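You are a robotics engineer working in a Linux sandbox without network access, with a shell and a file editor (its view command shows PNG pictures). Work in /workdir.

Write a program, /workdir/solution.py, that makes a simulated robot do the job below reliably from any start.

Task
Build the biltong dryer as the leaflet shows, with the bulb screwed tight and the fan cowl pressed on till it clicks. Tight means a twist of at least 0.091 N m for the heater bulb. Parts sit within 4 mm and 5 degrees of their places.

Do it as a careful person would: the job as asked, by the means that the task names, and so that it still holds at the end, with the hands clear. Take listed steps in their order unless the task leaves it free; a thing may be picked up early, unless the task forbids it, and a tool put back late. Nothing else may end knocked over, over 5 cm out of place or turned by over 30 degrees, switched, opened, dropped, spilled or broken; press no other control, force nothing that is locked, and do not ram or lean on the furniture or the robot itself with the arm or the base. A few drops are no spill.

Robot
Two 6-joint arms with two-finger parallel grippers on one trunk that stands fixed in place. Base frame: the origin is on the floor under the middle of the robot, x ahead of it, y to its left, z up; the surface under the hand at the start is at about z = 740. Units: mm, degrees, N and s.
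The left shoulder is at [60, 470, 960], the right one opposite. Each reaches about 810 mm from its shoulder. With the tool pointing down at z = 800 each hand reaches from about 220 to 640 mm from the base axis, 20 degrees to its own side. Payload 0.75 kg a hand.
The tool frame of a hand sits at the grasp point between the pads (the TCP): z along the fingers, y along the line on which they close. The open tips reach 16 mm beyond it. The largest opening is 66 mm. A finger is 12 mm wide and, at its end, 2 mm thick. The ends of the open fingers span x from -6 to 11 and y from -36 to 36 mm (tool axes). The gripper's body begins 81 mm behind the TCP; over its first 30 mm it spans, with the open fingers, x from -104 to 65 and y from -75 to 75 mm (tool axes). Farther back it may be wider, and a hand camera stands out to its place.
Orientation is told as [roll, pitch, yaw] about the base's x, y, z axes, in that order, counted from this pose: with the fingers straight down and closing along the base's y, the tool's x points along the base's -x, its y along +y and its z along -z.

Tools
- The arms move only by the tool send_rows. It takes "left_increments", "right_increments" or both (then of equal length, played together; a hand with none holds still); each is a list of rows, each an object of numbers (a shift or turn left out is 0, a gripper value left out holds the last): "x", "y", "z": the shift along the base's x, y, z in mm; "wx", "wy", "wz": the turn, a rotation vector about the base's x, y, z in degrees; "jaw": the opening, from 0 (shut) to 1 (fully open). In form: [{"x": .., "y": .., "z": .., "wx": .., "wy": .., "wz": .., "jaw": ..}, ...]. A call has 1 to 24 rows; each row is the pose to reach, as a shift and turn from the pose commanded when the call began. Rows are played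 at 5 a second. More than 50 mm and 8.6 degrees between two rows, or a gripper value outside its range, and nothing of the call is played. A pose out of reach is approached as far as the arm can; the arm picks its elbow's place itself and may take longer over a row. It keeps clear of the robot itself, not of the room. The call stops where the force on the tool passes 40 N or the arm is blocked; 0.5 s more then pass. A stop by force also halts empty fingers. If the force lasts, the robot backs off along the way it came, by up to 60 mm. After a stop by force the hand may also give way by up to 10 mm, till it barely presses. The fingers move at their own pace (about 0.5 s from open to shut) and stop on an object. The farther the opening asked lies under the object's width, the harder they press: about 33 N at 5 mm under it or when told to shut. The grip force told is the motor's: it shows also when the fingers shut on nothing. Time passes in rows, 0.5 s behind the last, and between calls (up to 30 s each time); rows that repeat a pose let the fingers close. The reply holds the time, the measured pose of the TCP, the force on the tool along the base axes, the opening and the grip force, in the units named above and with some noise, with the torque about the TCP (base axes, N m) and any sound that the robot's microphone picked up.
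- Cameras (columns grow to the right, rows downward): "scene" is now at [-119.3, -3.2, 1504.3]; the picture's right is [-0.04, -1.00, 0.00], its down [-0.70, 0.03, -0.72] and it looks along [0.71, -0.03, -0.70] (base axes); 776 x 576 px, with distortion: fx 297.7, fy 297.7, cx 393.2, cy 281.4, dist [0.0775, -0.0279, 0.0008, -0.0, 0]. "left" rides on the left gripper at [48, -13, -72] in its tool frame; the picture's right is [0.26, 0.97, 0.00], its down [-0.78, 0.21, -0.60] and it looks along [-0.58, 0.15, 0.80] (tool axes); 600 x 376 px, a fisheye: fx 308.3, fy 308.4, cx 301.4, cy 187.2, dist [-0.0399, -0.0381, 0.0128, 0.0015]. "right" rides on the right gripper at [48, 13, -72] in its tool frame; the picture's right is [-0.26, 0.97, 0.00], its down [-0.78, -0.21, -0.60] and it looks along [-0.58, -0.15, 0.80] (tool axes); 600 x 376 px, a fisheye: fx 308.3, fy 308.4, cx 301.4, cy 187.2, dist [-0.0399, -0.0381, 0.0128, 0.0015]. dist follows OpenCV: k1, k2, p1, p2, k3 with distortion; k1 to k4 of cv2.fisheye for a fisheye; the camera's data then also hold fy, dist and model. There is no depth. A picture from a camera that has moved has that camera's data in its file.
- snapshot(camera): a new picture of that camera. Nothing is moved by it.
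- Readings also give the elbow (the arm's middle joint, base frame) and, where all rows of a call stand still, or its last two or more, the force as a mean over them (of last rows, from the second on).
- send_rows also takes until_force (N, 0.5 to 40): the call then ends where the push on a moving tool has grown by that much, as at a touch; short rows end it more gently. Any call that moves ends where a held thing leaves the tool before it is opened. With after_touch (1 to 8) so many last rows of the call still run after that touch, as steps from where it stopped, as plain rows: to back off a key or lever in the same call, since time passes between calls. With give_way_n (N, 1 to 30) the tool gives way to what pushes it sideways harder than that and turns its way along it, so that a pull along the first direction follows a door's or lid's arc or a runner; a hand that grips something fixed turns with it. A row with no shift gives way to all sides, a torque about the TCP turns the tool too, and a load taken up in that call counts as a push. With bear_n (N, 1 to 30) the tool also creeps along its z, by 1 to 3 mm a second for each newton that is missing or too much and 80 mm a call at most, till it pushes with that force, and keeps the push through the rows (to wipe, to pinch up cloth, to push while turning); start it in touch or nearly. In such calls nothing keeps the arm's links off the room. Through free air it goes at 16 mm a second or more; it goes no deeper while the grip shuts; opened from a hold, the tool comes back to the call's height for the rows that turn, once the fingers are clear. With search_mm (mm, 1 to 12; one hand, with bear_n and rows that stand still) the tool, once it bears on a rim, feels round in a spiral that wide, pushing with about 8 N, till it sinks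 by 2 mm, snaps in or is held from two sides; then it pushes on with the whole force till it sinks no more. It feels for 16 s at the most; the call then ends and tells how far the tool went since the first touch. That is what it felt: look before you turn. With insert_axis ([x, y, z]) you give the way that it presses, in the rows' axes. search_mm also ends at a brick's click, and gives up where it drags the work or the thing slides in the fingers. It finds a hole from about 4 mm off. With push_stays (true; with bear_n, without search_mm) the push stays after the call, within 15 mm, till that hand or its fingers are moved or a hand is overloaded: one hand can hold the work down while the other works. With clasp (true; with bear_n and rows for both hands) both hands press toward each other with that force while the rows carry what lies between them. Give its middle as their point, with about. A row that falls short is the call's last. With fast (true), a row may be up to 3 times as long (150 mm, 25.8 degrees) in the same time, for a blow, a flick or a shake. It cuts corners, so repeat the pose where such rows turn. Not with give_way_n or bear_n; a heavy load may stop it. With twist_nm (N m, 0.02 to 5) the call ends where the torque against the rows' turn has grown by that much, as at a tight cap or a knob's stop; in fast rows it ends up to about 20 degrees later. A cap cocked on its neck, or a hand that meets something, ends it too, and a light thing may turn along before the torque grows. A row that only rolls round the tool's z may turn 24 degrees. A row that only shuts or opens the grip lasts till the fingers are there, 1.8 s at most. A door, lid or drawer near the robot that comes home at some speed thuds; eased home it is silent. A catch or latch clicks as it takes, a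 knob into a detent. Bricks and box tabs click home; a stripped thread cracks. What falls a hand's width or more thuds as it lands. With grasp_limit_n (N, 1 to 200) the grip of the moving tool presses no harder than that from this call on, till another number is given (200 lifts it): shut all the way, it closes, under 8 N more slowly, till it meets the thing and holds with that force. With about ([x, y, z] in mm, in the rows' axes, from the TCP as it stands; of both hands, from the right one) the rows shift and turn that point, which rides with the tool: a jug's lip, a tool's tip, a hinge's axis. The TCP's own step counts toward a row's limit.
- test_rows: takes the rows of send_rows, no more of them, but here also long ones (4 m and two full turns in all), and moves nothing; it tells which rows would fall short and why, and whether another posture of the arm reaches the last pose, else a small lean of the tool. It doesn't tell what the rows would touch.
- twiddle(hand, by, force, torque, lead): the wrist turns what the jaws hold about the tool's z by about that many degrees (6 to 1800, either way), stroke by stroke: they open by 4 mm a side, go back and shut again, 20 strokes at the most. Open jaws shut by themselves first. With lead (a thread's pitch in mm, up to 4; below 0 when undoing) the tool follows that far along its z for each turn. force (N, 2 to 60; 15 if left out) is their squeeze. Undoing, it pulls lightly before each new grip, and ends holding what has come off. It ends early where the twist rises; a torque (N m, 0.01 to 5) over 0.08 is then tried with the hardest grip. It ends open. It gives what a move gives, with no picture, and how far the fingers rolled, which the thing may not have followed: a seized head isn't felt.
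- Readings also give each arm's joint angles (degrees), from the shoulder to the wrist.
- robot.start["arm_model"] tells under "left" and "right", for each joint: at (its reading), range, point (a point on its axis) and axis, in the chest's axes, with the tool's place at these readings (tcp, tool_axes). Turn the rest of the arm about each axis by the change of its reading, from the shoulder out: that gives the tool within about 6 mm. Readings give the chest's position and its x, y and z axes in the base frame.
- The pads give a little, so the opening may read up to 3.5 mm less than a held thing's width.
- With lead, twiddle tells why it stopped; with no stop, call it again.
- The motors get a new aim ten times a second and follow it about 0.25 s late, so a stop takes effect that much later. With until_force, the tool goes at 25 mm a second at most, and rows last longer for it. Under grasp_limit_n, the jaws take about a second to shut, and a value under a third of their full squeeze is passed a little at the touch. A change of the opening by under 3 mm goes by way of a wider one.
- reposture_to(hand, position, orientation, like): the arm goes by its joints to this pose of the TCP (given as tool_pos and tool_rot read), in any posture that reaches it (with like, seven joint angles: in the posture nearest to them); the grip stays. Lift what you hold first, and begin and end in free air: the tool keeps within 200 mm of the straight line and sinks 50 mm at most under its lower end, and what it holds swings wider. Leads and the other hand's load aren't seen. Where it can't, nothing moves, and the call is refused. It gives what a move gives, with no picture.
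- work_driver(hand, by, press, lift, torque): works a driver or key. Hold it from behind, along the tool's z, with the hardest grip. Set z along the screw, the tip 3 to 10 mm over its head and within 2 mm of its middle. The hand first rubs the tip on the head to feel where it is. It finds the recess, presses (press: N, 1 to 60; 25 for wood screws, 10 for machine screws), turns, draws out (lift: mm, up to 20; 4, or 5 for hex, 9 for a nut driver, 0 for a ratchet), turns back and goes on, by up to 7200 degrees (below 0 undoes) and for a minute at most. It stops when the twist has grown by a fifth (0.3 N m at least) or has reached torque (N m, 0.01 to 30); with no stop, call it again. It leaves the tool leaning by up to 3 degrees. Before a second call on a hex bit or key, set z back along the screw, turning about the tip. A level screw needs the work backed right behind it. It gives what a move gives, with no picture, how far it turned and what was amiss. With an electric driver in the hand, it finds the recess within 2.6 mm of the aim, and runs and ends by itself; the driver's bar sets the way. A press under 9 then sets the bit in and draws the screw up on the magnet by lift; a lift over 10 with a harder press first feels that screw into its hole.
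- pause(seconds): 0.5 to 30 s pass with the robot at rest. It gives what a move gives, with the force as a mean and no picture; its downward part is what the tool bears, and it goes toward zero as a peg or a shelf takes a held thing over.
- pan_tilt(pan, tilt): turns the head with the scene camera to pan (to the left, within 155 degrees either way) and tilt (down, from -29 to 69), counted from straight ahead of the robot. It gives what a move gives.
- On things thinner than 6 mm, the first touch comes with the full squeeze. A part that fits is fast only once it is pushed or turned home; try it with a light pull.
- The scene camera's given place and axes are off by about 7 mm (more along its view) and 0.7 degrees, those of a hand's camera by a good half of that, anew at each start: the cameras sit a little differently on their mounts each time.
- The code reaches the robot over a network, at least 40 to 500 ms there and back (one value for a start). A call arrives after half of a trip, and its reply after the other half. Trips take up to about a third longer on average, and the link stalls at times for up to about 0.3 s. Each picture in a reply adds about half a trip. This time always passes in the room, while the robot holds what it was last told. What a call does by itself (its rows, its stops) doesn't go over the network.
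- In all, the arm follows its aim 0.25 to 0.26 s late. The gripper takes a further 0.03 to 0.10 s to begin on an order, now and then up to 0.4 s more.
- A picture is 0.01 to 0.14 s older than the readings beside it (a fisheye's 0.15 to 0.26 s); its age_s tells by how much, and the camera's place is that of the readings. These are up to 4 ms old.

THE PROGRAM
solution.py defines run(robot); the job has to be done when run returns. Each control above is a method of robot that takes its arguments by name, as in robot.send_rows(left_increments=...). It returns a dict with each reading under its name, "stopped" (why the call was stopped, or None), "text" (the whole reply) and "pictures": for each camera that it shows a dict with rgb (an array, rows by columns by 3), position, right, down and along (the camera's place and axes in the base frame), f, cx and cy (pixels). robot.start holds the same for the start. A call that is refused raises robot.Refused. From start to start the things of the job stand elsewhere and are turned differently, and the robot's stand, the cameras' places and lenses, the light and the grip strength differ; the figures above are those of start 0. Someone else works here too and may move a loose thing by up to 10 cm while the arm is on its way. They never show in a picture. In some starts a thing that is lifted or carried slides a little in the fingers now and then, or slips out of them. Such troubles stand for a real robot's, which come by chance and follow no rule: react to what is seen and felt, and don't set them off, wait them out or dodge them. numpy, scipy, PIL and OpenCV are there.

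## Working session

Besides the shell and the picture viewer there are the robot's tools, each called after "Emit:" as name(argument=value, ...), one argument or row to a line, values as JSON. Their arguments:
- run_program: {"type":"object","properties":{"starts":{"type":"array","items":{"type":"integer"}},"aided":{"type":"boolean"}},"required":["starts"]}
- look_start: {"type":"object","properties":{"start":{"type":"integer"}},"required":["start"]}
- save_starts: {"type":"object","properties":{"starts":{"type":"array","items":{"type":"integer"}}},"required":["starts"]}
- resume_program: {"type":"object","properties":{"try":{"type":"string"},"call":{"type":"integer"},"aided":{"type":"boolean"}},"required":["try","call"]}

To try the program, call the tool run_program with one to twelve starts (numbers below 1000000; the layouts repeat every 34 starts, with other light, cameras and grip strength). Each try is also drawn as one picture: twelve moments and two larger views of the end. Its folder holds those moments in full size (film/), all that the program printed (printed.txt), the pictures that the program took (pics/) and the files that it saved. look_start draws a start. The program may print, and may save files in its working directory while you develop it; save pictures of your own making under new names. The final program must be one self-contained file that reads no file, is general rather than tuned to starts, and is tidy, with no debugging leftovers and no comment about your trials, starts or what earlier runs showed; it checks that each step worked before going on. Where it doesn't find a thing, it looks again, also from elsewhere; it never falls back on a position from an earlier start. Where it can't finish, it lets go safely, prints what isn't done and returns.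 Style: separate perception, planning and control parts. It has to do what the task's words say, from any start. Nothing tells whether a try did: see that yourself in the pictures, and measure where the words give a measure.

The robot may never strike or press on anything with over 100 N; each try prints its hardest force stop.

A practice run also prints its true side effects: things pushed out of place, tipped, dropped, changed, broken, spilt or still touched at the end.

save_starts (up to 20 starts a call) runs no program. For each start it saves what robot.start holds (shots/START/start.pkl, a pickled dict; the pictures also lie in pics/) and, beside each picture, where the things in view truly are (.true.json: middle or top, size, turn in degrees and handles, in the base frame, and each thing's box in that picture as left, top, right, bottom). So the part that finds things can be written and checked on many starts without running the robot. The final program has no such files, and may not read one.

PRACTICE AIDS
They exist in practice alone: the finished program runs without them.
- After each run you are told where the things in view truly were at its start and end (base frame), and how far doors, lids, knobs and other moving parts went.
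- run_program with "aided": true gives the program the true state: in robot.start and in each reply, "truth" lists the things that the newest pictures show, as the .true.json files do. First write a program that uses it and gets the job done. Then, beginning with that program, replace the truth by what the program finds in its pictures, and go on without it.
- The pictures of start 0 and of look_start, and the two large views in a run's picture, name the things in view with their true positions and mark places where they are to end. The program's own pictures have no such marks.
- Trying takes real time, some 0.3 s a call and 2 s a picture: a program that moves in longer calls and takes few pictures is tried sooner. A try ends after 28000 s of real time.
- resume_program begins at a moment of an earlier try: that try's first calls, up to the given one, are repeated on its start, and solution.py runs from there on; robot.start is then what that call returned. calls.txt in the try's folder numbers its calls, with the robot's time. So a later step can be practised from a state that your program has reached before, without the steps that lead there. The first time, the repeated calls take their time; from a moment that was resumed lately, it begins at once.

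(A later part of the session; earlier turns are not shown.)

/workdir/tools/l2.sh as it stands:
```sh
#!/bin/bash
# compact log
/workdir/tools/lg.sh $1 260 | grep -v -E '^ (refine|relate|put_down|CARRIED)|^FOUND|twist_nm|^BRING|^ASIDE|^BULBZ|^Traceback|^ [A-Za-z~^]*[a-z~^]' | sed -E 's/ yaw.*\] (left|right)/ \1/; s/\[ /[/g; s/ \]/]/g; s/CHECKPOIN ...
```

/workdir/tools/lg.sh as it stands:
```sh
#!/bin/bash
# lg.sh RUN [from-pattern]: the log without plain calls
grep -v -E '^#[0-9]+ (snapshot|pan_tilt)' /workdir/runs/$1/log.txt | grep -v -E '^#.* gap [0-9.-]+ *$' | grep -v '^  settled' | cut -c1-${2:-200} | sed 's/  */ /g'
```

```bash
cd /workdir; cat src/7_job.py
```

```text
# ======================================================================================
# The job
# ======================================================================================

LARGE_KINDS = (BASE, LID, STAND, LEAFLET, RACK, TRAY)
SMALL_KINDS = (COWL, DISH, DISH, SHIELD, FAN, BULB, ROD, ROD, ROD)
TIGHT, BULB_HOME = 0.14, 31.3


class Workshop:
    """The robot and what it knows of the table."""

    def __init__(self, robot):
        self.robot = robot
        self.arms = {hand: Arm(robot, hand) for hand in HANDS}
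        for arm, twin in itertools.permutations(self.arms.values()):
            arm.twin = twin
        self.eyes = Eyes(robot, self.arms)
        self.things, self.table = [PLATFORM], None

    def all(self, *kinds):
        return [thing for thing in self.things if thing.kind in kinds]

    def all_but(self, *things):
        return [thing for thing in self.things if thing not in things]

    def lacks(self, kind):
        return len(self.all(kind)) < (LARGE_KINDS + SMALL_KINDS).count(kind)

    def space(self, arm, gap=None, more=()):
        load = arm.load and Thing(arm.load.kind, arm.hold)
        return Space(arm.hand, self.all_but(arm.load) + arm.twin.pieces() + list(more), gap or arm.gap, load)

    def travel(self, arm, joints):
        arm.follow(self.space(arm).path(arm.joints, joints))

    def park(self, arm):
        posture = parking_posture(arm.hand)
        if way_length(arm.joints, posture) > 40:
            self.travel(arm, posture)

    def wake(self):
        for hand, arm in self.arms.items():
            find_mount(arm.calibration, self.eyes.develop(hand, self.robot.start["pictures"][hand]), WIDEST_GAP)
            arm.lose_command()
        for arm in sorted(self.arms.values(), key=lambda arm: -abs(arm.tool[1, 3])):
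            if arm.tool[2, 3] < 1030:
                arm.follow([arm.joints, arm.joints - [0, (1040 - arm.tool[2, 3]) / 6, 0, 0, 0, 0]])
            self.park(arm)
        self.robot.pan_tilt(pan=0, tilt=50)

    def discover(self, kinds, pictures):
        """Enters those of the lacking things that the pictures show. Returns them in groups that move as one."""
        groups = []
        for kind in filter(self.lacks, kinds):
            group = new_group(kind)
            spread = ON_ANYTHING if kind in SMALL_KINDS else ROUGHLY if kind is LEAFLET else ON_TABLE
            if spot(group, pictures, self.things, WORK_AREA, spread, (0, 14) if kind in SMALL_KINDS else (0,)):
                self.things += group
                groups.append(group)
        return groups

    def survey(self):
        """Finds everything on the table, and with it the errors of the arms and cameras."""
        overview = self.eyes.take("scene")
        given, self.table = overview.pose, find_table(overview)
        pictures, slack, landmarks = [overview], [Freedom([overview], overview.pose, (5, 5, 9, 0.5, 0.5, 0.5))], []

        def add_landmarks():
            landmarks.extend(Freedom(group, group[0].pose, ON_TABLE)
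                             for group in self.discover(LARGE_KINDS, pictures) if group[0].kind is not LEAFLET)

        add_landmarks()
        adjust(pictures, [], landmarks, slack, (3, 2))
        tour = Tour(self.table, WORK_AREA)
        for hand, arm in self.arms.items():
            for lowest, margin in ((1040, 75), (1020, 70), (980, 60), (900, 50), (880, 45), (880, 45)):
                if self.go_to_view(arm, tour, self.all(BASE, LID, TRAY, STAND), lowest, margin):
                    picture = self.eyes.take(hand)
                    pictures.append(picture)
                    register(picture, arm.calibration, [thing for group in landmarks for thing in group.members])
                    slack.append(Freedom([picture], picture.pose, UNSTEADY))
            self.park(arm)
            add_landmarks()
        adjust(pictures, [arm.calibration for arm in self.arms.values()], landmarks, slack, (12, 8, 5, 3, 2))
        self.eyes.head_error = inv(given) @ overview.pose
        self.discover(SMALL_KINDS * 2, pictures)
        self.look_for(*LARGE_KINDS, *SMALL_KINDS)

    def go_to_view(self, arm, tour, landmarks=(), lowest=880, margin=45):
        """Takes a hand to its next view, high up while a tall thing is yet to be found. Returns whether it got there."""
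        if any(map(self.lacks, (STAND, RACK, LEAFLET))):
            lowest = 1040
        for _ in range(3):
            with contextlib.suppress(Trouble):
                self.travel(arm, tour.next_view(self.space(arm), arm.calibration.mount, landmarks, lowest, margin))
                return True
        return False

    def views(self, area, height, rounds):
        """Yields more and more pictures of an area, from the head and from the hands that are free."""
        tour = Tour(self.table, area, height)
        free = sorted((arm for arm in self.arms.values() if not arm.load),
                      key=lambda arm: norm(area.mean(0) - SHOULDER[arm.hand][:2]))
        for arm in free:
            self.park(arm)
        pictures = [self.eyes.take("scene")]
        for arm in itertools.islice(itertools.cycle(free), rounds):
            pictures += [self.eyes.take(arm.hand) for _ in range(2) if self.go_to_view(arm, tour)]
            self.park(arm)
            yield pictures

    def look_for(self, *kinds):
        """Looks the table over again if a thing of these kinds is lacking."""
        if any(map(self.lacks, kinds)):
            for pictures in self.views(WORK_AREA, TABLE_Z + 20, 4):
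                self.discover(kinds, pictures)
                if not any(map(self.lacks, kinds)):
                    break

    def find_again(self, group):
        """Looks for things that move as one: first near their last known pose, then all over the table."""
        thing, scene = group[0], self.all_but(*group)
        spread, floors = (ON_ANYTHING, (0, 14, 31)) if thing.kind in PLACES else (ON_TABLE, (0,))
        for area, height, rounds in ((around(thing.middle, 130), thing.middle[2], 2), (WORK_AREA, TABLE_Z + 20, 4)):
            for pictures in self.views(area, height, rounds):
                if spot(group, pictures, scene, area, spread, floors, [thing.pose]):
                    return
        raise Trouble(f"the {thing.kind.name} is nowhere to be seen", thing)

    def open_wide(self, arm):
        if self.space(arm, WIDEST_GAP).clearance(arm.joints) > 4:
            arm.set_gap(WIDEST_GAP)

    def take(self, thing, grip):
        """Looks at a thing from close by and grips it. Returns the arm."""
        arm, gap = self.arms[grip.hand], min(grip.width + OPEN_TO_TAKE, WIDEST_GAP)
        self.park(arm.twin)
        above = joints_for(arm.hand, thing.pose @ grip.pose @ move(z=-grip.back_off))
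        if self.space(arm).clearance(above) < 8:
            arm.set_gap(gap)
        self.travel(arm, above)
        if not refine([thing], [self.eyes.take(arm.hand)], self.things, NUDGED):
            raise Trouble(f"the {thing.kind.name} isn't where it was", thing)
        planned = thing.pose
        arm.set_gap(gap)
        arm.glide(planned @ grip.pose)
        arm.settle(planned @ grip.pose, tolerance=COARSE)
        arm.grip(thing, grip.width)
        slide = difference(arm.hold @ grip.pose @ PINCH, PINCH) * [1, 0, 1, 0, 1, 0]
        arm.hold = displaced(PINCH, slide) @ inv(grip.held @ PINCH)
        thing.pose = arm.tool @ arm.hold
        return arm

    def fetch(self, thing, grip):
        """Takes a thing and lifts it. Returns the arm."""
        arm = self.take(thing, grip)
        arm.glide(move(z=GRIPS[thing.kind].lift) @ arm.tool, 50)
        return arm

    def bring(self, arm, pose):
        self.travel(arm, joints_for(arm.hand, pose @ inv(arm.hold)))

    def leave(self, arm, back_off):
        arm.release()
        for way in (arm.tool @ move(z=-back_off), move(z=back_off) @ arm.tool):
            with contextlib.suppress(Trouble):
                arm.glide(way)
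                break
        self.open_wide(arm)

    def put_down(self, arm, goal, back_off):
        thing = arm.load
        self.bring(arm, move(z=GRIPS[thing.kind].lift) @ goal)
        fit([self.eyes.take(arm.hand)], [thing], [Freedom([thing], arm.tool @ PINCH, IN_HAND)], self.things, (14, 8, 5, 3, 2))
        arm.hold = inv(arm.tool) @ thing.pose
        arm.carry(move(z=[6]) @ goal, 80)
        arm.carry(move(z=[-3]) @ goal, 25)
        thing.pose = goal
        self.leave(arm, back_off)
        if not refine([thing], [self.eyes.take(arm.hand)], self.things, NUDGED):
            raise Trouble(f"the {thing.kind.name} didn't stay where it was put", thing)

    def clear_hands(self):
        """Puts back what is held, and takes both hands out of the work."""
        for arm in sorted(self.arms.values(), key=lambda arm: (bool(arm.load), -arm.tool[2, 3])):
            for _ in range(3):
                with contextlib.suppress(Trouble):
                    if arm.load and arm.load.pose[2, 3] > arm.origin[2, 3] + 10:
                        self.put_down(arm, arm.origin, 50)
                    elif self.space(arm).clearance(arm.joints) < 20:
                        self.leave(arm, 30)
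                    self.park(arm)
                    self.open_wide(arm)
                    break


class Builder:
    """Goes through the leaflet's steps."""

    def __init__(self, shop):
        if shop.lacks(BASE):
            raise Trouble("the base is nowhere to be seen")
        self.shop, self.dryer = shop, shop.all(BASE)
        self.base, = self.dryer
        self.base_is_set = self.bulb_is_tight = False

    @property
    def cowl_has_clicked(self):
        return any(arm.heard_click for arm in self.shop.arms.values())

    def loose(self, *kinds):
        return [thing for thing in self.shop.all(*kinds) if thing not in self.dryer]

    def set_aside(self, part, base, place=None, keep_out=()):
        """Puts a part down on a free spot of the table, from where it can get on to its place."""
        shop, others = self.shop, self.shop.all_but(part)
        goal = base @ (PLACES[part.kind][len(PLACES[part.kind]) // 2] if place is None else place)
        for look in part.kind.looks[:2]:
            transfer = resting_place(part, goal, shop.table, others, scene_before(part.kind, others, base), list(keep_out), look.attitude)
            if transfer:
                shop.put_down(shop.fetch(part, transfer.grip), transfer.goal, transfer.grip.back_off)
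                return
        raise Trouble(f"the {part.kind.name} can't be taken anywhere")

    def uncover(self, part, base, keep_out=()):
        """Sets aside what lies on a part or keeps the hands from it."""
        for other in self.loose(*STEADY):
            if other is not part and lies_on(other, part):
                self.set_aside(other, base, keep_out=keep_out)
        near = sorted((other for other in self.loose(POST, *STEADY) if other is not part),
                      key=lambda other: norm((other.middle - part.middle)[:2]))[:5]
        for count in range(3):
            cost, blockers = min(((taking_cost(part, self.shop.all_but(part, *some)), some)
                                  for some in itertools.combinations(near, count)), key=lambda pair: pair[0], default=(0, ()))
            if cost < 25:
                for other in blockers:
                    self.set_aside(other, base, keep_out=[*keep_out, Thing(ELBOW_ROOM, move(*part.middle))])
                return

    def set_base(self):
        """Clears a way, and slides the base to where both hands can work on it."""
        shop, base = self.shop, self.base
        route, in_way = base_route(base, shop.things, shop.table)
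        keep_out = [Thing(BASE, pose) for pose in route[::-2]]
        for thing in in_way:
            if floor_gaps(BASE, route, [thing]).min() < 10:
                self.uncover(thing, route[-1], keep_out)
                self.set_aside(thing, route[-1], keep_out=keep_out)
        while len(route) > 1:
            grip, count = sliding_grip(route, shop.all_but(base))
            arm = shop.take(base, grip)
            for leg in np.array_split(route[count - 1:0:-2][::-1], 1 + count // 14):
                arm.carry(leg, 80, 3.0)
                arm.origin = leg[-1]
            base.pose, route = route[count - 1], route[count - 1:]
            shop.leave(arm, grip.back_off)
            if not refine([base], [shop.eyes.take(arm.hand)], shop.things, ON_TABLE):
                raise Trouble("the base didn't get to where it was slid", base)
        self.base_is_set = True

    def watch(self, arm, poses):
        """Brings the other hand's camera to where it sees the load, clear of where that is to go."""
        shop, watcher = self.shop, arm.twin
        swept = [piece for joints in joints_for(arm.hand, poses @ inv(arm.hold)) for piece in arm_pieces(arm.hand, joints, arm.gap)]
        shop.open_wide(watcher)
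        shop.travel(watcher, watching_posture(shop.space(watcher, more=swept), watcher.calibration.mount, arm.load,
                                              landmarks_for(arm.load.kind, self.dryer), arm.tool[:3, 1]))

    def sight(self, arm, place):
        """Measures how the load lies in the hand. Returns its place as this arm has to aim for it, and the pictures."""
        shop, part = self.shop, arm.load
        pictures = [shop.eyes.take(hand) for hand in (arm.twin.hand, arm.hand)][::-1]
        part.pose, standing = arm.tool @ arm.hold, self.base.pose
        correction, part_shown, dryer_shown = relate(part, arm.tool @ PINCH, IN_HAND, self.dryer, pictures, shop.things)
        if dryer_shown < 0.33:
            put_at(self.dryer, standing)
            raise Trouble("the dryer isn't where it was", self.base)
        if part_shown < 0.22:
            raise Trouble(f"the {part.kind.name} can't be made out in the hand")
        arm.hold = inv(correction @ arm.tool) @ part.pose
        part.pose = arm.tool @ arm.hold
        return inv(correction) @ self.base.pose @ place, pictures

    def span(self, place, pictures):
        """From the top of one post at a panel's place to that of the other."""
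        goal = self.base.pose @ place
        posts = [post for post in self.dryer if post.kind is POST and abs((inv(goal) @ post.pose)[1, 3]) < 20]
        tops, qualities = post_tops(posts, pictures, self.shop.things)
        if min(qualities) < 0.22:
            raise Trouble("a post isn't seen in its socket", posts[np.argmin(qualities)])
        return (tops[1] - tops[0]) @ goal[:3, :2]

    def sweep(self, arm, place, goal, sides, upright):
        """Sweeps the load's leading corner home. Returns the place as last seen, and whether the load is in."""
        part, entry = arm.load, ENTRIES[arm.load.kind]
        poses = entry.poses(entry.sweep, sides)
        for _ in range(3):
            arm.carry(goal @ poses, 30, entry.push)
            if part.kind in PANELS:
                arm.settle(goal @ poses[-1], arm.hold, entry.tolerance)
            goal, pictures = self.sight(arm, place)
            caught = entry.caught(inv(goal) @ part.pose, sides)
            if part.kind in PANELS:
                caught &= np.all(np.abs(self.span(place, pictures) - upright) < (2, 5))
            if caught:
                break
            poses = PANEL_SHAKE if part.kind in PANELS else poses[-1:]
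        return goal, caught

    def lower(self, arm, goal, sides):
        """Takes the load the rest of the way down, a panel only as far as the hand is clear. Returns whether it went."""
        part, entry, stop = arm.load, ENTRIES[arm.load.kind], 0.0
        if part.kind in PANELS:
            stop = lowest_release(Space(arm.hand, self.dryer, arm.gap + OPEN_TO_LEAVE), goal @ inv(arm.hold))
        arm.carry(goal @ move(z=stop) @ entry.poses(entry.finish, sides), 50, 1.5)
        return entry.rise(inv(goal) @ part.pose) < stop + (9 if part.kind in (COWL, *PANELS) else 3)

    def insert(self, arm, place):
        """Puts the load into its place, beginning anew from above wherever it doesn't go in."""
        part, entry, goal = arm.load, ENTRIES[arm.load.kind], self.base.pose @ place
        self.shop.bring(arm, goal @ move(z=entry.height))
        choices = entry.best_sides(self.shop.space(arm), goal, arm.hold)
        self.watch(arm, goal @ [np.eye(4), *(entry.poses(entry.stops, sides)[0] for sides in choices)])
        for sides in itertools.islice(itertools.cycle(choices), 3):
            goal, _ = self.sight(arm, place)
            for index, stop in enumerate(entry.poses(entry.stops, sides)):
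                arm.carry([goal @ stop], 40 if index else 100)
                arm.settle(goal @ stop @ entry.lead(sides), arm.hold @ entry.lead(sides), entry.tolerance if index else COARSE)
                if not index:
                    goal, pictures = self.sight(arm, place)
                    upright = self.span(place, pictures) if part.kind in PANELS else None
            caught = not entry.sweep
            try:
                if not caught:
                    goal, caught = self.sweep(arm, place, goal, sides, upright)
                if caught and self.lower(arm, goal, sides):
                    return
            except Trouble:
                if not arm.load:
                    raise
            arm.carry([move(z=entry.height - (inv(goal) @ part.pose)[2, 3]) @ part.pose], 60)
        raise Trouble(f"the {part.kind.name} doesn't go in")

    def deliver(self, arm, place):
        """Inserts the load. Where that fails with the load still in the hand, it is watched from elsewhere."""
        for tries_left in (2, 1, 0):
            try:
                self.insert(arm, place)
                return
            except Trouble as trouble:
                if not (arm.load and tries_left):
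                    raise
                self.shop.park(arm.twin)
                if trouble.thing is self.base:
                    self.shop.find_again(self.dryer)

    def check(self, arm, part, place):
        """Looks whether a part that was let go sits in its place."""
        shop = self.shop
        pictures = [shop.eyes.take(hand) for hand in (arm.hand, arm.twin.hand)]
        part.pose = self.base.pose @ place
        _, shown, _ = relate(part, part.pose @ move(*part.kind.bounds.middle), (2, 2, 2, 2, 2, 2), self.dryer, pictures, shop.things)
        if shown < 0.25 or not self.adopt(part):
            raise Trouble(f"the {part.kind.name} doesn't sit in its place", part)

    def adopt(self, part):
        """Counts a part to the dryer if it sits in one of its places."""
        for place in self.open_places(part.kind):
            if sits_at(part, self.base.pose @ place):
                part.pose = self.base.pose @ place
                self.dryer.append(part)
        return part in self.dryer

    def add(self, part, place):
        """Fetches a part, by way of the table if no one grip serves, and puts it in its place."""
        shop, base = self.shop, self.base
        self.uncover(part, base.pose)
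        transfer = Transfer(part.kind, part.pose, base.pose @ place, shop.all_but(part))
        for most in (16 if part.kind in STEADY else 30, 40):
            if transfer.cost > most and part.kind not in PANELS:
                self.set_aside(part, base.pose, place)
                transfer = Transfer(part.kind, part.pose, base.pose @ place, shop.all_but(part))
        if not transfer.grip:
            raise Trouble(f"no grip takes the {part.kind.name} to its place")
        arm = shop.fetch(part, transfer.grip)
        self.deliver(arm, place)
        shop.leave(arm, transfer.grip.back_off)
        self.check(arm, part, place)

    def bulb_height(self, arm, bulb):
        picture = self.shop.eyes.take(arm.hand)
        if not refine(self.dryer, [picture], self.shop.things, NUDGED):
            raise Trouble("the dryer isn't where it was", self.base)
        if not refine([bulb], [picture], self.shop.things, ALONG_AXIS):
            raise Trouble("the bulb isn't in its holder", bulb)
        return bulb.pose[2, 3] - self.base.pose[2, 3]

    def tighten(self, bulb):
        """Screws the bulb down stroke by stroke, while the other hand keeps the base from turning along."""
        shop, base = self.shop, self.base
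        hand, start, hold = screwing_plan(base.pose, shop.all_but(base))
        arm = shop.arms[hand]
        holder, grip = arm.twin, inv(base.pose) @ tool_pose(hand, start)
        shop.park(holder)
        shop.travel(arm, joints_for(hand, move(z=45) @ base.pose @ grip))
        holder.set_gap(2)
        shop.travel(holder, joints_for(holder.hand, move(z=25) @ tool_pose(holder.hand, hold)))
        self.bulb_height(arm, bulb)
        holder.follow([holder.joints, hold], 60)
        stops = 0
        for _ in range(16):
            if not holder.push:
                holder.follow([holder.joints, hold], push=10)
            arm.follow([arm.joints, joints_for(hand, base.pose @ grip)], 110, 40)
            arm.settle(base.pose @ grip, tolerance=COARSE)
            arm.grip(Thing(BULB, bulb.pose), 25.6)
            stops = stops + 1 if arm.screw(np.linspace(0, STROKE / 3 if stops else STROKE, 23), TIGHT) else 0
            arm.set_gap(40)
            self.bulb_is_tight = self.bulb_height(arm, bulb) < BULB_HOME + 2.5 and stops >= 2
            if self.bulb_is_tight:
                break
        for hand, rise in ((arm, 45), (holder, 25)):
            hand.glide(move(z=rise) @ hand.tool)
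            shop.open_wide(hand)
        if not self.bulb_is_tight:
            raise Trouble("the bulb doesn't come tight")

    def snap_on(self, cowl):
        """Presses on two sides of the cowl's top till it clicks."""
        shop = self.shop
        hand, posture = pressing_plan(cowl.pose, shop.all_but(cowl))
        arm, touch = shop.arms[hand], inv(cowl.pose) @ tool_pose(hand, posture)
        shop.park(arm.twin)
        shop.travel(arm, joints_for(hand, move(z=25) @ cowl.pose @ touch))
        if not refine([cowl], [shop.eyes.take(hand)], shop.things, NUDGED):
            raise Trouble("the cowl isn't on the collar", cowl)
        arm.glide(move(z=10) @ cowl.pose @ touch, gap=45)
        arm.settle(move(z=10) @ cowl.pose @ touch, tolerance=COARSE)
        arm.glide(cowl.pose @ touch, 30)
        arm.press(cowl.pose @ touch)
        arm.glide(move(z=35) @ arm.tool)
        if not self.cowl_has_clicked:
            raise Trouble("the cowl doesn't click", cowl)

    def bring_forward(self):
        """Moves the last parts away from where the dryer's walls would shut them off."""
        for part in self.loose(ROD, LID, FAN, COWL):
            others = self.shop.all_but(part)
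            if taking_cost(part, scene_before(part.kind, others, self.base.pose)) > taking_cost(part, others) + 6:
                self.uncover(part, self.base.pose)
                self.set_aside(part, self.base.pose)

    def open_places(self, kind):
        filled = [part.middle for part in self.dryer if part.kind is kind]
        return [place for place in PLACES[kind]
                if all(norm(Thing(kind, self.base.pose @ place).middle - middle) > 20 for middle in filled)]

    def add_all(self, kind):
        while places := self.open_places(kind):
            if kind in (POST, *PANELS):
                self.bring_forward()
            self.shop.look_for({POST: STAND, MESH: RACK, PANE: RACK}.get(kind, kind))
            parts = self.loose(kind)
            if not parts:
                raise Trouble(f"a {kind.name} is nowhere to be seen")
            i, j = next_transfer(parts, self.base.pose @ places, self.shop.things)
            self.add(parts[i], places[j])

    def go_on(self):
        """Does the steps that are left, in their order."""
        if not self.base_is_set:
            self.set_base()
        for kind in PLACES:
            self.add_all(kind)
            if kind is BULB and not self.bulb_is_tight:
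                self.tighten(*self.shop.all(BULB))
        if not self.cowl_has_clicked:
            self.snap_on(*self.shop.all(COWL))

    def trace(self, thing):
        """Finds out where a thing is whose pose is in doubt."""
        shop = self.shop
        if thing is self.base:
            shop.find_again(self.dryer)
        elif thing in shop.things:
            if thing in self.dryer:
                self.dryer.remove(thing)
            for bearer in shop.all(STAND, RACK):
                held = [part for part in self.loose(POST, *PANELS) if lies_on(part, bearer)]
                if thing in held:
                    shop.find_again([bearer, *held])
            shop.find_again([thing])
            self.adopt(thing)

    def build(self):
        """Builds the dryer. After a trouble it clears the hands, looks anew and goes on, till that is of no use."""
        troubles, doubt = collections.Counter(), None
        while True:
            try:
                self.trace(doubt)
                self.go_on()
                return
            except Trouble as trouble:
                print(f"Trouble: {trouble}")
                troubles[str(trouble)] += 1
                if troubles[str(trouble)] > 4 or troubles.total() > 16:
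                    raise
                doubt = trouble.thing
                self.shop.clear_hands()

    def undone(self):
        missing = [f"{len(places)} x {kind.name}" for kind in PLACES if (places := self.open_places(kind))]
        return missing + ["tightening the bulb"] * (not self.bulb_is_tight) + ["the cowl's click"] * (not self.cowl_has_clicked)


def run(robot):
    shop, builder = Workshop(robot), None
    try:
        shop.wake()
        shop.survey()
        builder = Builder(shop)
        builder.build()
        print("The dryer is built.")
    except (Trouble, robot.Refused) as trouble:
        print(f"Stopped, as {trouble}. Not done:", ", ".join(builder.undone()) if builder else "the whole build")
    shop.clear_hands()
```

```bash
cd /workdir; tools/l2.sh 037_start37 | cut -c1-900
```

```text
CK 38 survey 
TAKE cowl [316.9 152.1 754.2] left tilt 0 roll 0 
TAKE bulb [333.1 -72.3 766.5] right tilt 7 roll 0 
TAKE base [529.3 79.2 763.9] left tilt 22 roll 0 
#81 send l 20 cpu0.0 t207.7 [396.7, 58.8, 789.0] F [-10.2, 13.5, 1.9] gap 0.0 stopped in row 12 (left hand): the held thing left the tool; CM  
TROUBLE the base slipped out of the fingers REFOUND base [436.2 64.9 763.8] yaw 32.2 lean 0.0 [0.89 0.67] 
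TAKE base [436.2 64.9 763.8] left tilt 14 roll 0 CK 110 base 
TAKE post [585.9 -293.3 844.9] right tilt 75 roll 0  S [-0. -0.6 44.5 0.6 0.4 -0.8]  S [3.6 6.7 34.5 11.7 -11.5 0.1]  S [0.2 -0. 25.1 13. -12.8 0.2] IN [1. 1.8 1. 0.2 0.1 -0.1] CHECK post [0.3 0. -0. -0.1 -0. -0.3] CK 146 post 
TAKE post [588.2 -233.4 844.9] right tilt 37 roll 0  S [3.7 4. 43. -0. -0.8 -0.9]  S [-5.2 5.4 32.3 11.7 11.7 0.7]  S [-0.1 -0.5 25.9 12.3 11.9 0.8] IN [1.4 2.6 1.7 0.3 -0.1 -0.4] CHECK post [-0.4 0.2 0.4 0. -0.1 -2.2] CK 178 post 
TAKE post [592.7 -113.4 844.9] right tilt 59 roll 0  S [-3.5 -0.1 42.3 -0.2 0.7 -0.]  S [6.1 3.8 35.4 11.6 -11.9 0.3]  S [-0.6 -1. 24.4 12.7 -12.5 -0.2] IN [2.4 1.4 2.3 0.1 -0.3 0.1] CHECK post [0.6 0. -0.7 -0. -0.4 0.4] CK 208 post 
TAKE post [590.5 -173.4 844.9] right tilt 37 roll 0  S [-0.7 0.1 42.9 -0.3 0.3 -0.1]  S [6. 4.3 33.7 11.3 -11.7 -0.2]  S [-1.7 -2.1 25.8 12.2 -12. -0.] IN [0.8 -0.3 0.4 -0.2 -0.2 0.3] CHECK post [-0.5 -0.2 0.1 -0.4 0.2 -0.] CK 236 post 
TAKE mesh panel [569.2 311.3 836.] left tilt 22 roll 0  S [-5.3 -2. 190.3 -1.1 1.2 0.4]  S [-11.9 12. 179.2 -0.2 0.2 -9.2]  SPAN [-110.1 0.3]  S [0. 0.7 116.6 0.1 0.1 0.3]  SPAN [-109.7 0.8] IN [-1.2 2.3 1.3 0.3 0.3 -0.2] CHECK mesh panel [-0.4 1.8 0.9 -0.1 0. 0.2] CK 269 mesh panel 
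TAKE mesh panel [608.5 319. 836.] left tilt 29 roll 0  S [2.7 2. 185.8 0.8 -0.5 0.5]  S [10.8 11.5 177.3 -0.2 0.2 9.8]  SPAN [110.2 -0.5]  S [0.9 1.3 117.6 0.3 -0.7 0.1]  SPAN [109.2 1.9] IN [0.4 -1.2 2.6 -0.2 -0.3 0.2] CHECK mesh panel [0.6 0.2 0.3 0.1 0.8 0.8] CK 301 mesh panel 
TAKE notched pane [647.7 326.7 836.] left tilt 38 roll -7  S [2.1 0.3 179.3 -0.6 -0. 0.6]  S [-11.6 14.1 177.3 0.1 0.3 -5.9]  SPAN [179.8 -0.3]  S [1.4 0.9 114.6 0.3 -0.2 -0.1]  SPAN [179.6 0.] IN [1.3 2.3 1.8 0.3 -0.1 -0.2] CHECK notched pane [-0.1 -0.6 0.4 0. 0.2 0.1] CK 334 notched pane 
TAKE notched pane [687. 334.3 836.] left tilt 30 roll 21 
TROUBLE the fingers missed the notched pane REFOUND panel rack [634.6 323. 763.9] yaw -78.9 lean 0.1 [0.7 0.79] REFOUND notched pane [691.9 334.4 835.1] yaw -78.3 lean 0.2 [0.7 0.83] CHECK notched pane [331.5 185.9 -18.3 -0.1 -0.2 -83.] 
TAKE notched pane [691.9 334.4 835.1] left tilt 30 roll 21 
TROUBLE the fingers missed the notched pane REFOUND panel rack [637.5 322.1 763.8] yaw -77.7 lean 0.1 [0.7 0.77] REFOUND notched pane [692.8 334.5 835.] yaw -76.8 lean 2.2 [0.7 0.81] CHECK notched pane [332.5 185.9 -18.4 1.8 -1.7 -81.5] 
TAKE notched pane [692.8 334.5 835.] left tilt 32 roll 16  S [0. -1.1 183.2 0.5 -0.3 0.7]  S [12. 11.8 177.4 0. -0. 5.7]  SPAN [-180.7 -0.5]  S [0.1 -0.5 115.8 -0.1 -0.1 0.3]  SPAN [-180. -0.7] IN [-0.3 -0.6 1.9 -0.4 -0.1 0.2] CHECK notched pane [0.8 1.2 -0.4 0. -0.2 -0.1] CK 432 notched pane 
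TAKE rod [336.9 -186.7 762.1] right tilt 45 roll 0  S [2.7 -1.2 30.2 -0.3 1. -0.2]  S [0.7 0. 15.2 -0.4 0.2 -0.4] IN [0.1 1.4 2.1 0.3 -0.2 -0.1] CHECK rod [2.9 0.1 0.7 -0.6 0. 0.1] CK 455 rod 
TAKE rod [504.4 -146.1 759.9] right tilt 45 roll 0  S [3.4 -0.5 35.4 -0.6 0.4 -0.8]  S [0.8 0.3 13.6 -0.1 0.9 -0.6] IN [0.9 1.5 2.3 -0. -0.4 0.1] CHECK rod [2.9 0.2 0.2 -0.2 0.9 0.5] CK 477 rod 
TAKE rod [672.8 -258. 744.5] right tilt 30 roll -6  S [6.4 -0.3 31.8 -0.2 -0.1 0.1]  S [0.5 0.3 13.9 -0.3 -1. -0.1] IN [1.8 2. 2.8 0.4 -0.5 0.3] CHECK rod [4.8 0.9 0.9 -2.7 0.5 0.4] 
TROUBLE the rod doesn't sit in its place REFOUND rod [330.3 67.5 932.] yaw 95.3 lean 0.0 [0.7 0.93] CHECK rod [4.1 0.9 2.2 -0. -0. 0.4] 
TAKE rod [330.3 67.5 932.] left tilt 14 roll 0  S [-2.4 -0.5 32.5 -0.5 0.8 0.1]  S [-0.5 0.6 15.1 -0.1 0.5 -0.1] IN [-0.1 1.3 1.8 0.2 0.2 -0.1] CHECK rod [-0.5 0.9 0.5 1.7 -0.1 -0.1] CK 536 rod 
TAKE lid [374.7 337.3 754.1] left tilt 22 roll 0  S [1.2 -4. 31.8 -0.2 -0.6 0.1]  S [5.9 -6.3 27.4 4.2 2.6 0.3]  S [-1.5 0.1 9.7 -1.2 -0.4 -0.2]  S [-1.7 0.1 5.7 -1.1 2.5 -0.2]  S [1.2 -3.8 39.2 -2.1 1.6 -0.1]  S [-4.6 4.3 29.5 -4.9 -3.5 -0.2]  S [3.8 -6.8 10. -1.1 -0.3 -0.3]  S [4.3 -6.4 9.8 -0.6 0.1 -0.7]  S [4. -4.5 10. -0.4 0.1 -0.9]  S [4.9 -6.3 39. -1.3 -1. -0.3]  S [-5.1 -5.6 28. 4.6 -3.4 -0.2]  S [2. -0.2 6.3 -0.7 -0.7 -0.3] IN [0.5 -1.2 2.8 -0.7 -0.1 0.1] CHECK lid [1. -1.5 0.9 -0.3 0.2 0.3] CK 614 lid 
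TAKE fan [440.9 -350.7 750.5] right tilt 52 roll 2  S [-2.5 2.8 34.8 -0.7 0.7 -0.8]  S [4.3 4.2 25.2 9.3 -10.1 0.1]  S [-0.6 -0.4 13.8 10.2 -10.9 -0.] IN [-1.7 -0. 2.9 0.2 0.3 -0.] CHECK fan [0.3 0.3 0.3 1.1 -0.3 -0.7] CK 642 fan 
TAKE cowl [489.1 580.9 752.] left tilt 22 roll 0  S [2.2 -1.6 48.2 -0.7 0.1 -0.1]  S [2.2 2.3 32.7 -5.8 5.8 0.3]  S [-0.8 -3.8 12. -1.5 -0.2 0.6]  S [-1. -4. 11.8 -0.9 -0.5 0.4]  S [-1. -3.9 11.1 0.6 -0.1 0.7]  S [0.1 -5.1 49.5 0. -0.4 1.2]  S [-1.5 2.3 35.1 -6.3 -6.3 0.3]  S [4.2 -3.8 12.2 -0.9 -0.8 0.5]  S [4.1 -3.7 11.3 0. -0.2 0.6]  S [3.9 -3.8 12. -1.2 -0.5 0.6]  S [4.8 -5. 48.7 -1.6 -1. 0.7]  S [2.1 -1.8 33.2 5.7 6.2 0.5]  S [0.1 1.2 3.7 -0.3 -0.1 -0.1] IN [0.2 0.4 2.2 -0. -0.2 0.2] CHECK cowl [0.6 0.4 0.5 0.2 0.7 0.4] CK 711 cowl 
#722 send l 6 cpu0.0 t1444.8 [374.3, 80.2, 996.9] F [8.8, -9.6, 12.4] gap 44.7 ['heard: snap'] 
#725 send l 6 cpu0.0 t1450.4 [373.1, 82.0, 997.1] F [2.2, -1.1, 2.3] gap 44.7 stopped in row 6 (left hand): the force on the tool passed its limit at 40 N ; CM  
TROUBLE the left arm was stopped: stopped in row 6 (left hand): the force on the tool passed its limit at 40 N (the readings are from after the stop); the commanded pose is now the measured one 
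#742 send l 6 cpu0.0 t1482.2 [374.0, 82.7, 997.2] F [2.0, -2.3, 2.4] gap 44.6 stopped in row 3 (left hand): the force on the tool passed its limit at 40 N ; CM  
TROUBLE the left arm was stopped: stopped in row 3 (left hand): the force on the tool passed its limit at 40 N (the readings are from after the stop); the commanded pose is now the measured one 
#760 send l 6 cpu0.0 t1515.7 [373.8, 82.4, 997.3] F [1.9, -1.0, 3.5] gap 44.9 stopped in row 2 (left hand): the force on the tool passed its limit at 40 N ; CM  
TROUBLE the left arm was stopped: stopped in row 2 (left hand): the force on the tool passed its limit at 40 N (the readings are from after the stop); the commanded pose is now the measured one 
#777 send l 6 cpu0.0 t1548.7 [373.9, 83.0, 997.0] F [2.0, -0.6, 3.3] gap 44.8 stopped in row 6 (left hand): the force on the tool passed its limit at 40 N ; CM  
TROUBLE the left arm was stopped: stopped in row 6 (left hand): the force on the tool passed its limit at 40 N (the readings are from after the stop); the commanded pose is now the measured one 
#795 send l 6 cpu0.0 t1582.9 [373.9, 82.5, 997.1] F [1.3, -1.7, 2.3] gap 45.0 stopped in row 6 (left hand): the force on the tool passed its limit at 40 N ; CM  
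TROUBLE the left arm was stopped: stopped in row 6 (left hand): the force on the tool passed its limit at 40 N (the readings are from after the stop); the commanded pose is now the measured one 
#812 send l 6 cpu0.0 t1614.7 [373.8, 82.1, 997.2] F [2.5, -0.9, 2.8] gap 44.9 stopped in row 2 (left hand): the force on the tool passed its limit at 40 N ; CM  
TROUBLE the left arm was stopped: stopped in row 2 (left hand): the force on the tool passed its limit at 40 N (the readings are from after the stop); the commanded pose is now the measured one 
#829 send l 6 cpu0.0 t1647.1 [373.4, 81.6, 996.8] F [1.9, -0.5, 2.5] gap 44.7 stopped in row 5 (left hand): the force on the tool passed its limit at 40 N ; CM  
TROUBLE the left arm was stopped: stopped in row 5 (left hand): the force on the tool passed its limit at 40 N (the readings are from after the stop); the commanded pose is now the measured one 
#846 send l 6 cpu0.0 t1679.8 [373.8, 82.9, 997.4] F [-0.2, 0.1, 2.2] gap 44.9 stopped in row 6 (left hand): the force on the tool passed its limit at 40 N ; CM  
TROUBLE the left arm was stopped: stopped in row 6 (left hand): the force on the tool passed its limit at 40 N (the readings are from after the stop); the commanded pose is now the measured one 
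#864 send l 6 cpu0.0 t1713.4 [373.1, 83.0, 997.4] F [2.5, -1.0, 2.9] gap 44.8 stopped in row 2 (left hand): the force on the tool passed its limit at 40 N ; CM  
TROUBLE the left arm was stopped: stopped in row 2 (left hand): the force on the tool passed its limit at 40 N (the readings are from after the stop); the commanded pose is now the measured one 
#881 send l 6 cpu0.0 t1746.7 [372.5, 83.5, 997.3] F [1.3, -0.4, 2.3] gap 44.9 stopped in row 6 (left hand): the force on the tool passed its limit at 40 N ; CM  
TROUBLE the left arm was stopped: stopped in row 6 (left hand): the force on the tool passed its limit at 40 N (the readings are from after the stop); the commanded pose is now the measured one <run_path>.Trouble: the left arm was stopped: stopped in row 6 (left hand): the force on the tool passed its limit at 40 N (the readings are from after the stop); the commanded pose is now the measured one  
```

```bash
cd /workdir; cat src/6_control.py
```

```text
# ======================================================================================
# Control
# ======================================================================================

ROW_KEYS = ("x", "y", "z", "wx", "wy", "wz")
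ROWS_A_SECOND, MOST_ROWS = 5, 24
FINE = np.array([0.3, 0.3, 1.2, 0.5, 0.5, 0.4])
COARSE = np.array([1.2, 1.2, 1.8, 0.8, 0.8, 0.8])
SOFTNESS = np.array([0, 0.22, 0.32, 1.3, 1.3, 0])  # degrees for each N m


def sag_and_friction(hand, joints, mass):
    """How far each soft joint hangs below its command, and how far it can be off that without moving."""
    _, upper, _, fore, wrist, tool = link_poses(hand, joints)
    torque = np.zeros(6)
    for kg, link, along, bearers in ((0.5, upper, 208, 2), (0.47, fore, 180, 3), (0.56, wrist, 90, 6), (mass, tool, 25, 6)):
        rises = jacobian(hand, joints, (link @ move(z=along))[:3, 3])[2]
        torque[:bearers] -= kg * 9.81e-3 * np.degrees(rises[:bearers])
    return (SOFTNESS * torque + [0, 0.3, -0.15, 0, 0, 0],
            [0, 0.185, 0.16, 0.16, 0.16, 0] * np.abs(torque) + [0.15, 0.25, 0.25, 0.15, 0.25, 0.25])


class Arm:
    """One arm: what it reads, what it holds, and the moves that it can make. Postures and poses are true ones."""

    def __init__(self, robot, hand):
        self.robot, self.hand = robot, hand
        self.calibration = Calibration(hand)
        self.twin = self.load = self.hold = self.held_gap = self.origin = self.command = None
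        self.push, self.in_command, self.heard_click = 0.0, False, False
        self._note(robot.start)

    @property
    def joints(self):
        return self.reading + self.calibration.offsets

    @property
    def tool(self):
        return tool_pose(self.hand, self.joints)

    def pieces(self):
        return arm_pieces(self.hand, self.joints, self.gap)

    def _note(self, reply):
        pose = move(*reply[f"{self.hand}_tool_pos"])
        pose[:3, :3] = Rotation.from_euler("xyz", reply[f"{self.hand}_tool_rot"], degrees=True).as_matrix()
        self.reading = joints_for(self.hand, pose @ FINGERS_DOWN)
        self.gap = reply[f"{self.hand}_finger_gap"]
        self.heard_click |= "click" in reply["text"]
        if self.twin and reply["stopped"]:
            self.lose_command()
            self.twin.lose_command()
        if self.load and self.gap < max(self.held_gap - 6, self.held_gap / 3):
            lost, self.load = self.load, None
            lost.pose = self.origin
            raise Trouble(f"the {lost.kind.name} slipped out of the fingers", lost)
        if self.load:
            self.load.pose = self.tool @ self.hold
        return reply

    def _aim(self, joints):
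        """The joint angles to command so that the arm rests in a posture with its push, and the friction there."""
        sag, friction = sag_and_friction(self.hand, joints, self.load.kind.mass if self.load else 0)
        if self.push:
            foot = (tool_pose(self.hand, joints) @ (self.hold if self.load else PINCH))[:3, 3]
            sag = sag + SOFTNESS * self.push * np.degrees(jacobian(self.hand, joints, foot)[2]) / 1000
        return joints - self.calibration.offsets - sag, friction

    def _commands(self, postures):
        """Poses to command so that the joints pass through the postures in spite of their friction."""
        lead, last = np.zeros(6), self.joints
        for joints in postures:
            aim, friction = self._aim(joints)
            lead, last = np.clip(lead + 4 * (joints - last), -friction, friction), joints
            yield tool_pose(self.hand, aim + lead)

    def _resting_command(self, joints):
        return tool_pose(self.hand, self._aim(joints)[0])

    def lose_command(self):
        """At the start and after any stop, both arms rest without a push, under commands that aren't told."""
        self.push, self.in_command = 0.0, False
        self.command = self._resting_command(self.joints)

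    def take_command(self):
        """Rows count from the commanded pose. This sets it, and the arm stays where it is."""
        angles = Rotation.from_matrix((self.command @ FINGERS_DOWN)[:3, :3]).as_euler("xyz", degrees=True)
        with contextlib.suppress(self.robot.Refused):
            reply = self.robot.reposture_to(hand=self.hand, position=self.command[:3, 3].tolist(), orientation=angles.tolist())
            self.in_command = True
            self._note(reply)

    def play(self, commands, gap=None, **options):
        """Sends poses as rows, in as many calls as it takes. Returns the last reply."""
        poses = []
        for last, pose in itertools.pairwise([self.command, *commands]):
            step = difference(pose, last)
            count = 1 + int(max(norm(step[:3]) / 48, norm(step[3:]) / 8.3))
            poses += [displaced(last, step * (i + 1) / count) for i in range(count)]
        jaw = {} if gap is None else {"jaw": float(np.clip(gap / WIDEST_GAP, 0, 1))}
        for batch in np.array_split(poses, -(-len(poses) // MOST_ROWS)):
            rows = [dict(zip(ROW_KEYS, difference(pose, self.command).tolist()), **jaw) for pose in batch]
            reply = self.robot.send_rows(**{f"{self.hand}_increments": rows}, **options)
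            self.command = batch[-1]
            if self._note(reply)["stopped"]:
                break
        return reply

    def follow(self, path, speed=170.0, gap=None, push=0.0):
        """Goes through the postures, pressing down with so many newtons, and comes to rest at the last."""
        if not self.in_command:
            self.take_command()
        postures, self.push = [self.joints], push
        for start, goal in itertools.pairwise([self.joints, *path[1:]]):
            postures += list(np.linspace(start, goal, 2 + int(way_length(start, goal) * ROWS_A_SECOND / speed))[1:])
        postures[-1:] = [postures[-1] + share * (postures[-2] - postures[-1]) for share in (0.4, 0.1, 0, 0, 0)]
        reply = self.play([*self._commands(postures[1:]), self._resting_command(postures[-1])], gap)
        if reply["stopped"]:
            raise Trouble(f"the {self.hand} arm was stopped: {reply['stopped']}")

    def glide(self, tool, speed=80.0, gap=None):
        self.follow(straight_path(self.hand, self.tool, tool), speed, gap)

    def settle(self, goal, offset=np.eye(4), tolerance=FINE):
        """Nudges the joints till a frame on the tool is at the goal. The sticky shoulder is spared small steps."""
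        for _ in range(8):
            frame = self.tool @ offset
            error = difference(goal, frame) / tolerance
            if np.abs(error).max() < 1:
                break
            slopes = jacobian(self.hand, self.joints, frame[:3, 3]) / tolerance[:, None]
            step = np.linalg.solve(slopes.T @ slopes + 0.5 * np.eye(6), slopes.T @ error)
            if abs(step[1]) < 0.2:
                step = np.linalg.solve(slopes.T @ slopes + np.diag([0.5, 1e6, 0.5, 0.5, 0.5, 0.5]), slopes.T @ error)
            self.play([*self._commands([self.joints + step] * 2), self._resting_command(self.joints + step)])

    def set_gap(self, gap):
        if abs(min(gap, WIDEST_GAP) - self.gap) > 1.5:
            self.play([self.command] * 2, gap)

    def grip(self, thing, width):
        """Shuts the fingers on a thing, which they centre and square between them."""
        self.set_gap(0)
        if not max(width - 5, width / 5) < self.gap < width + 3:
            self.set_gap(max(width, self.gap) + OPEN_TO_TAKE)
            raise Trouble(f"the fingers missed the {thing.kind.name}", thing)
        self.load, self.origin, self.hold, self.held_gap = thing, thing.pose, inv(self.tool) @ thing.pose, self.gap

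    def release(self):
        """Lets what the load stands on take its weight, and opens the fingers a little."""
        self.load, self.push = None, 0.0
        self.play([self._resting_command(self.joints)] * 2)
        self.set_gap(self.gap + 1 + OPEN_TO_LEAVE)

    def carry(self, poses, speed, push=0.0):
        """Takes the load through poses that lie close together."""
        tools = [self.tool, *(poses @ inv(self.hold))]
        self.follow([self.joints] + [joints for a, b in itertools.pairwise(tools)
                                     for joints in straight_path(self.hand, a, b)[1:]], speed, push=push)

    def screw(self, angles, torque):
        """Turns the tool clockwise about its axis under a light push. Returns whether the torque stopped it."""
        self.push = 1.5
        start = self._resting_command(self.joints)
        self.play([start] * 2)
        stopped = self.play(start @ turn(Z, angles), twist_nm=torque)["stopped"]
        self.release()
        return stopped

    def press(self, tool):
        """Presses down harder and harder till a click is heard, and eases off again."""
        posture = joints_for(self.hand, tool)
        for push in (4, 10, 16, 22, 28, 33, 37):
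            self.follow([self.joints, posture], push=push)
            if self.heard_click:
                break
        self.follow([self.joints, posture], push=push / 2)
```

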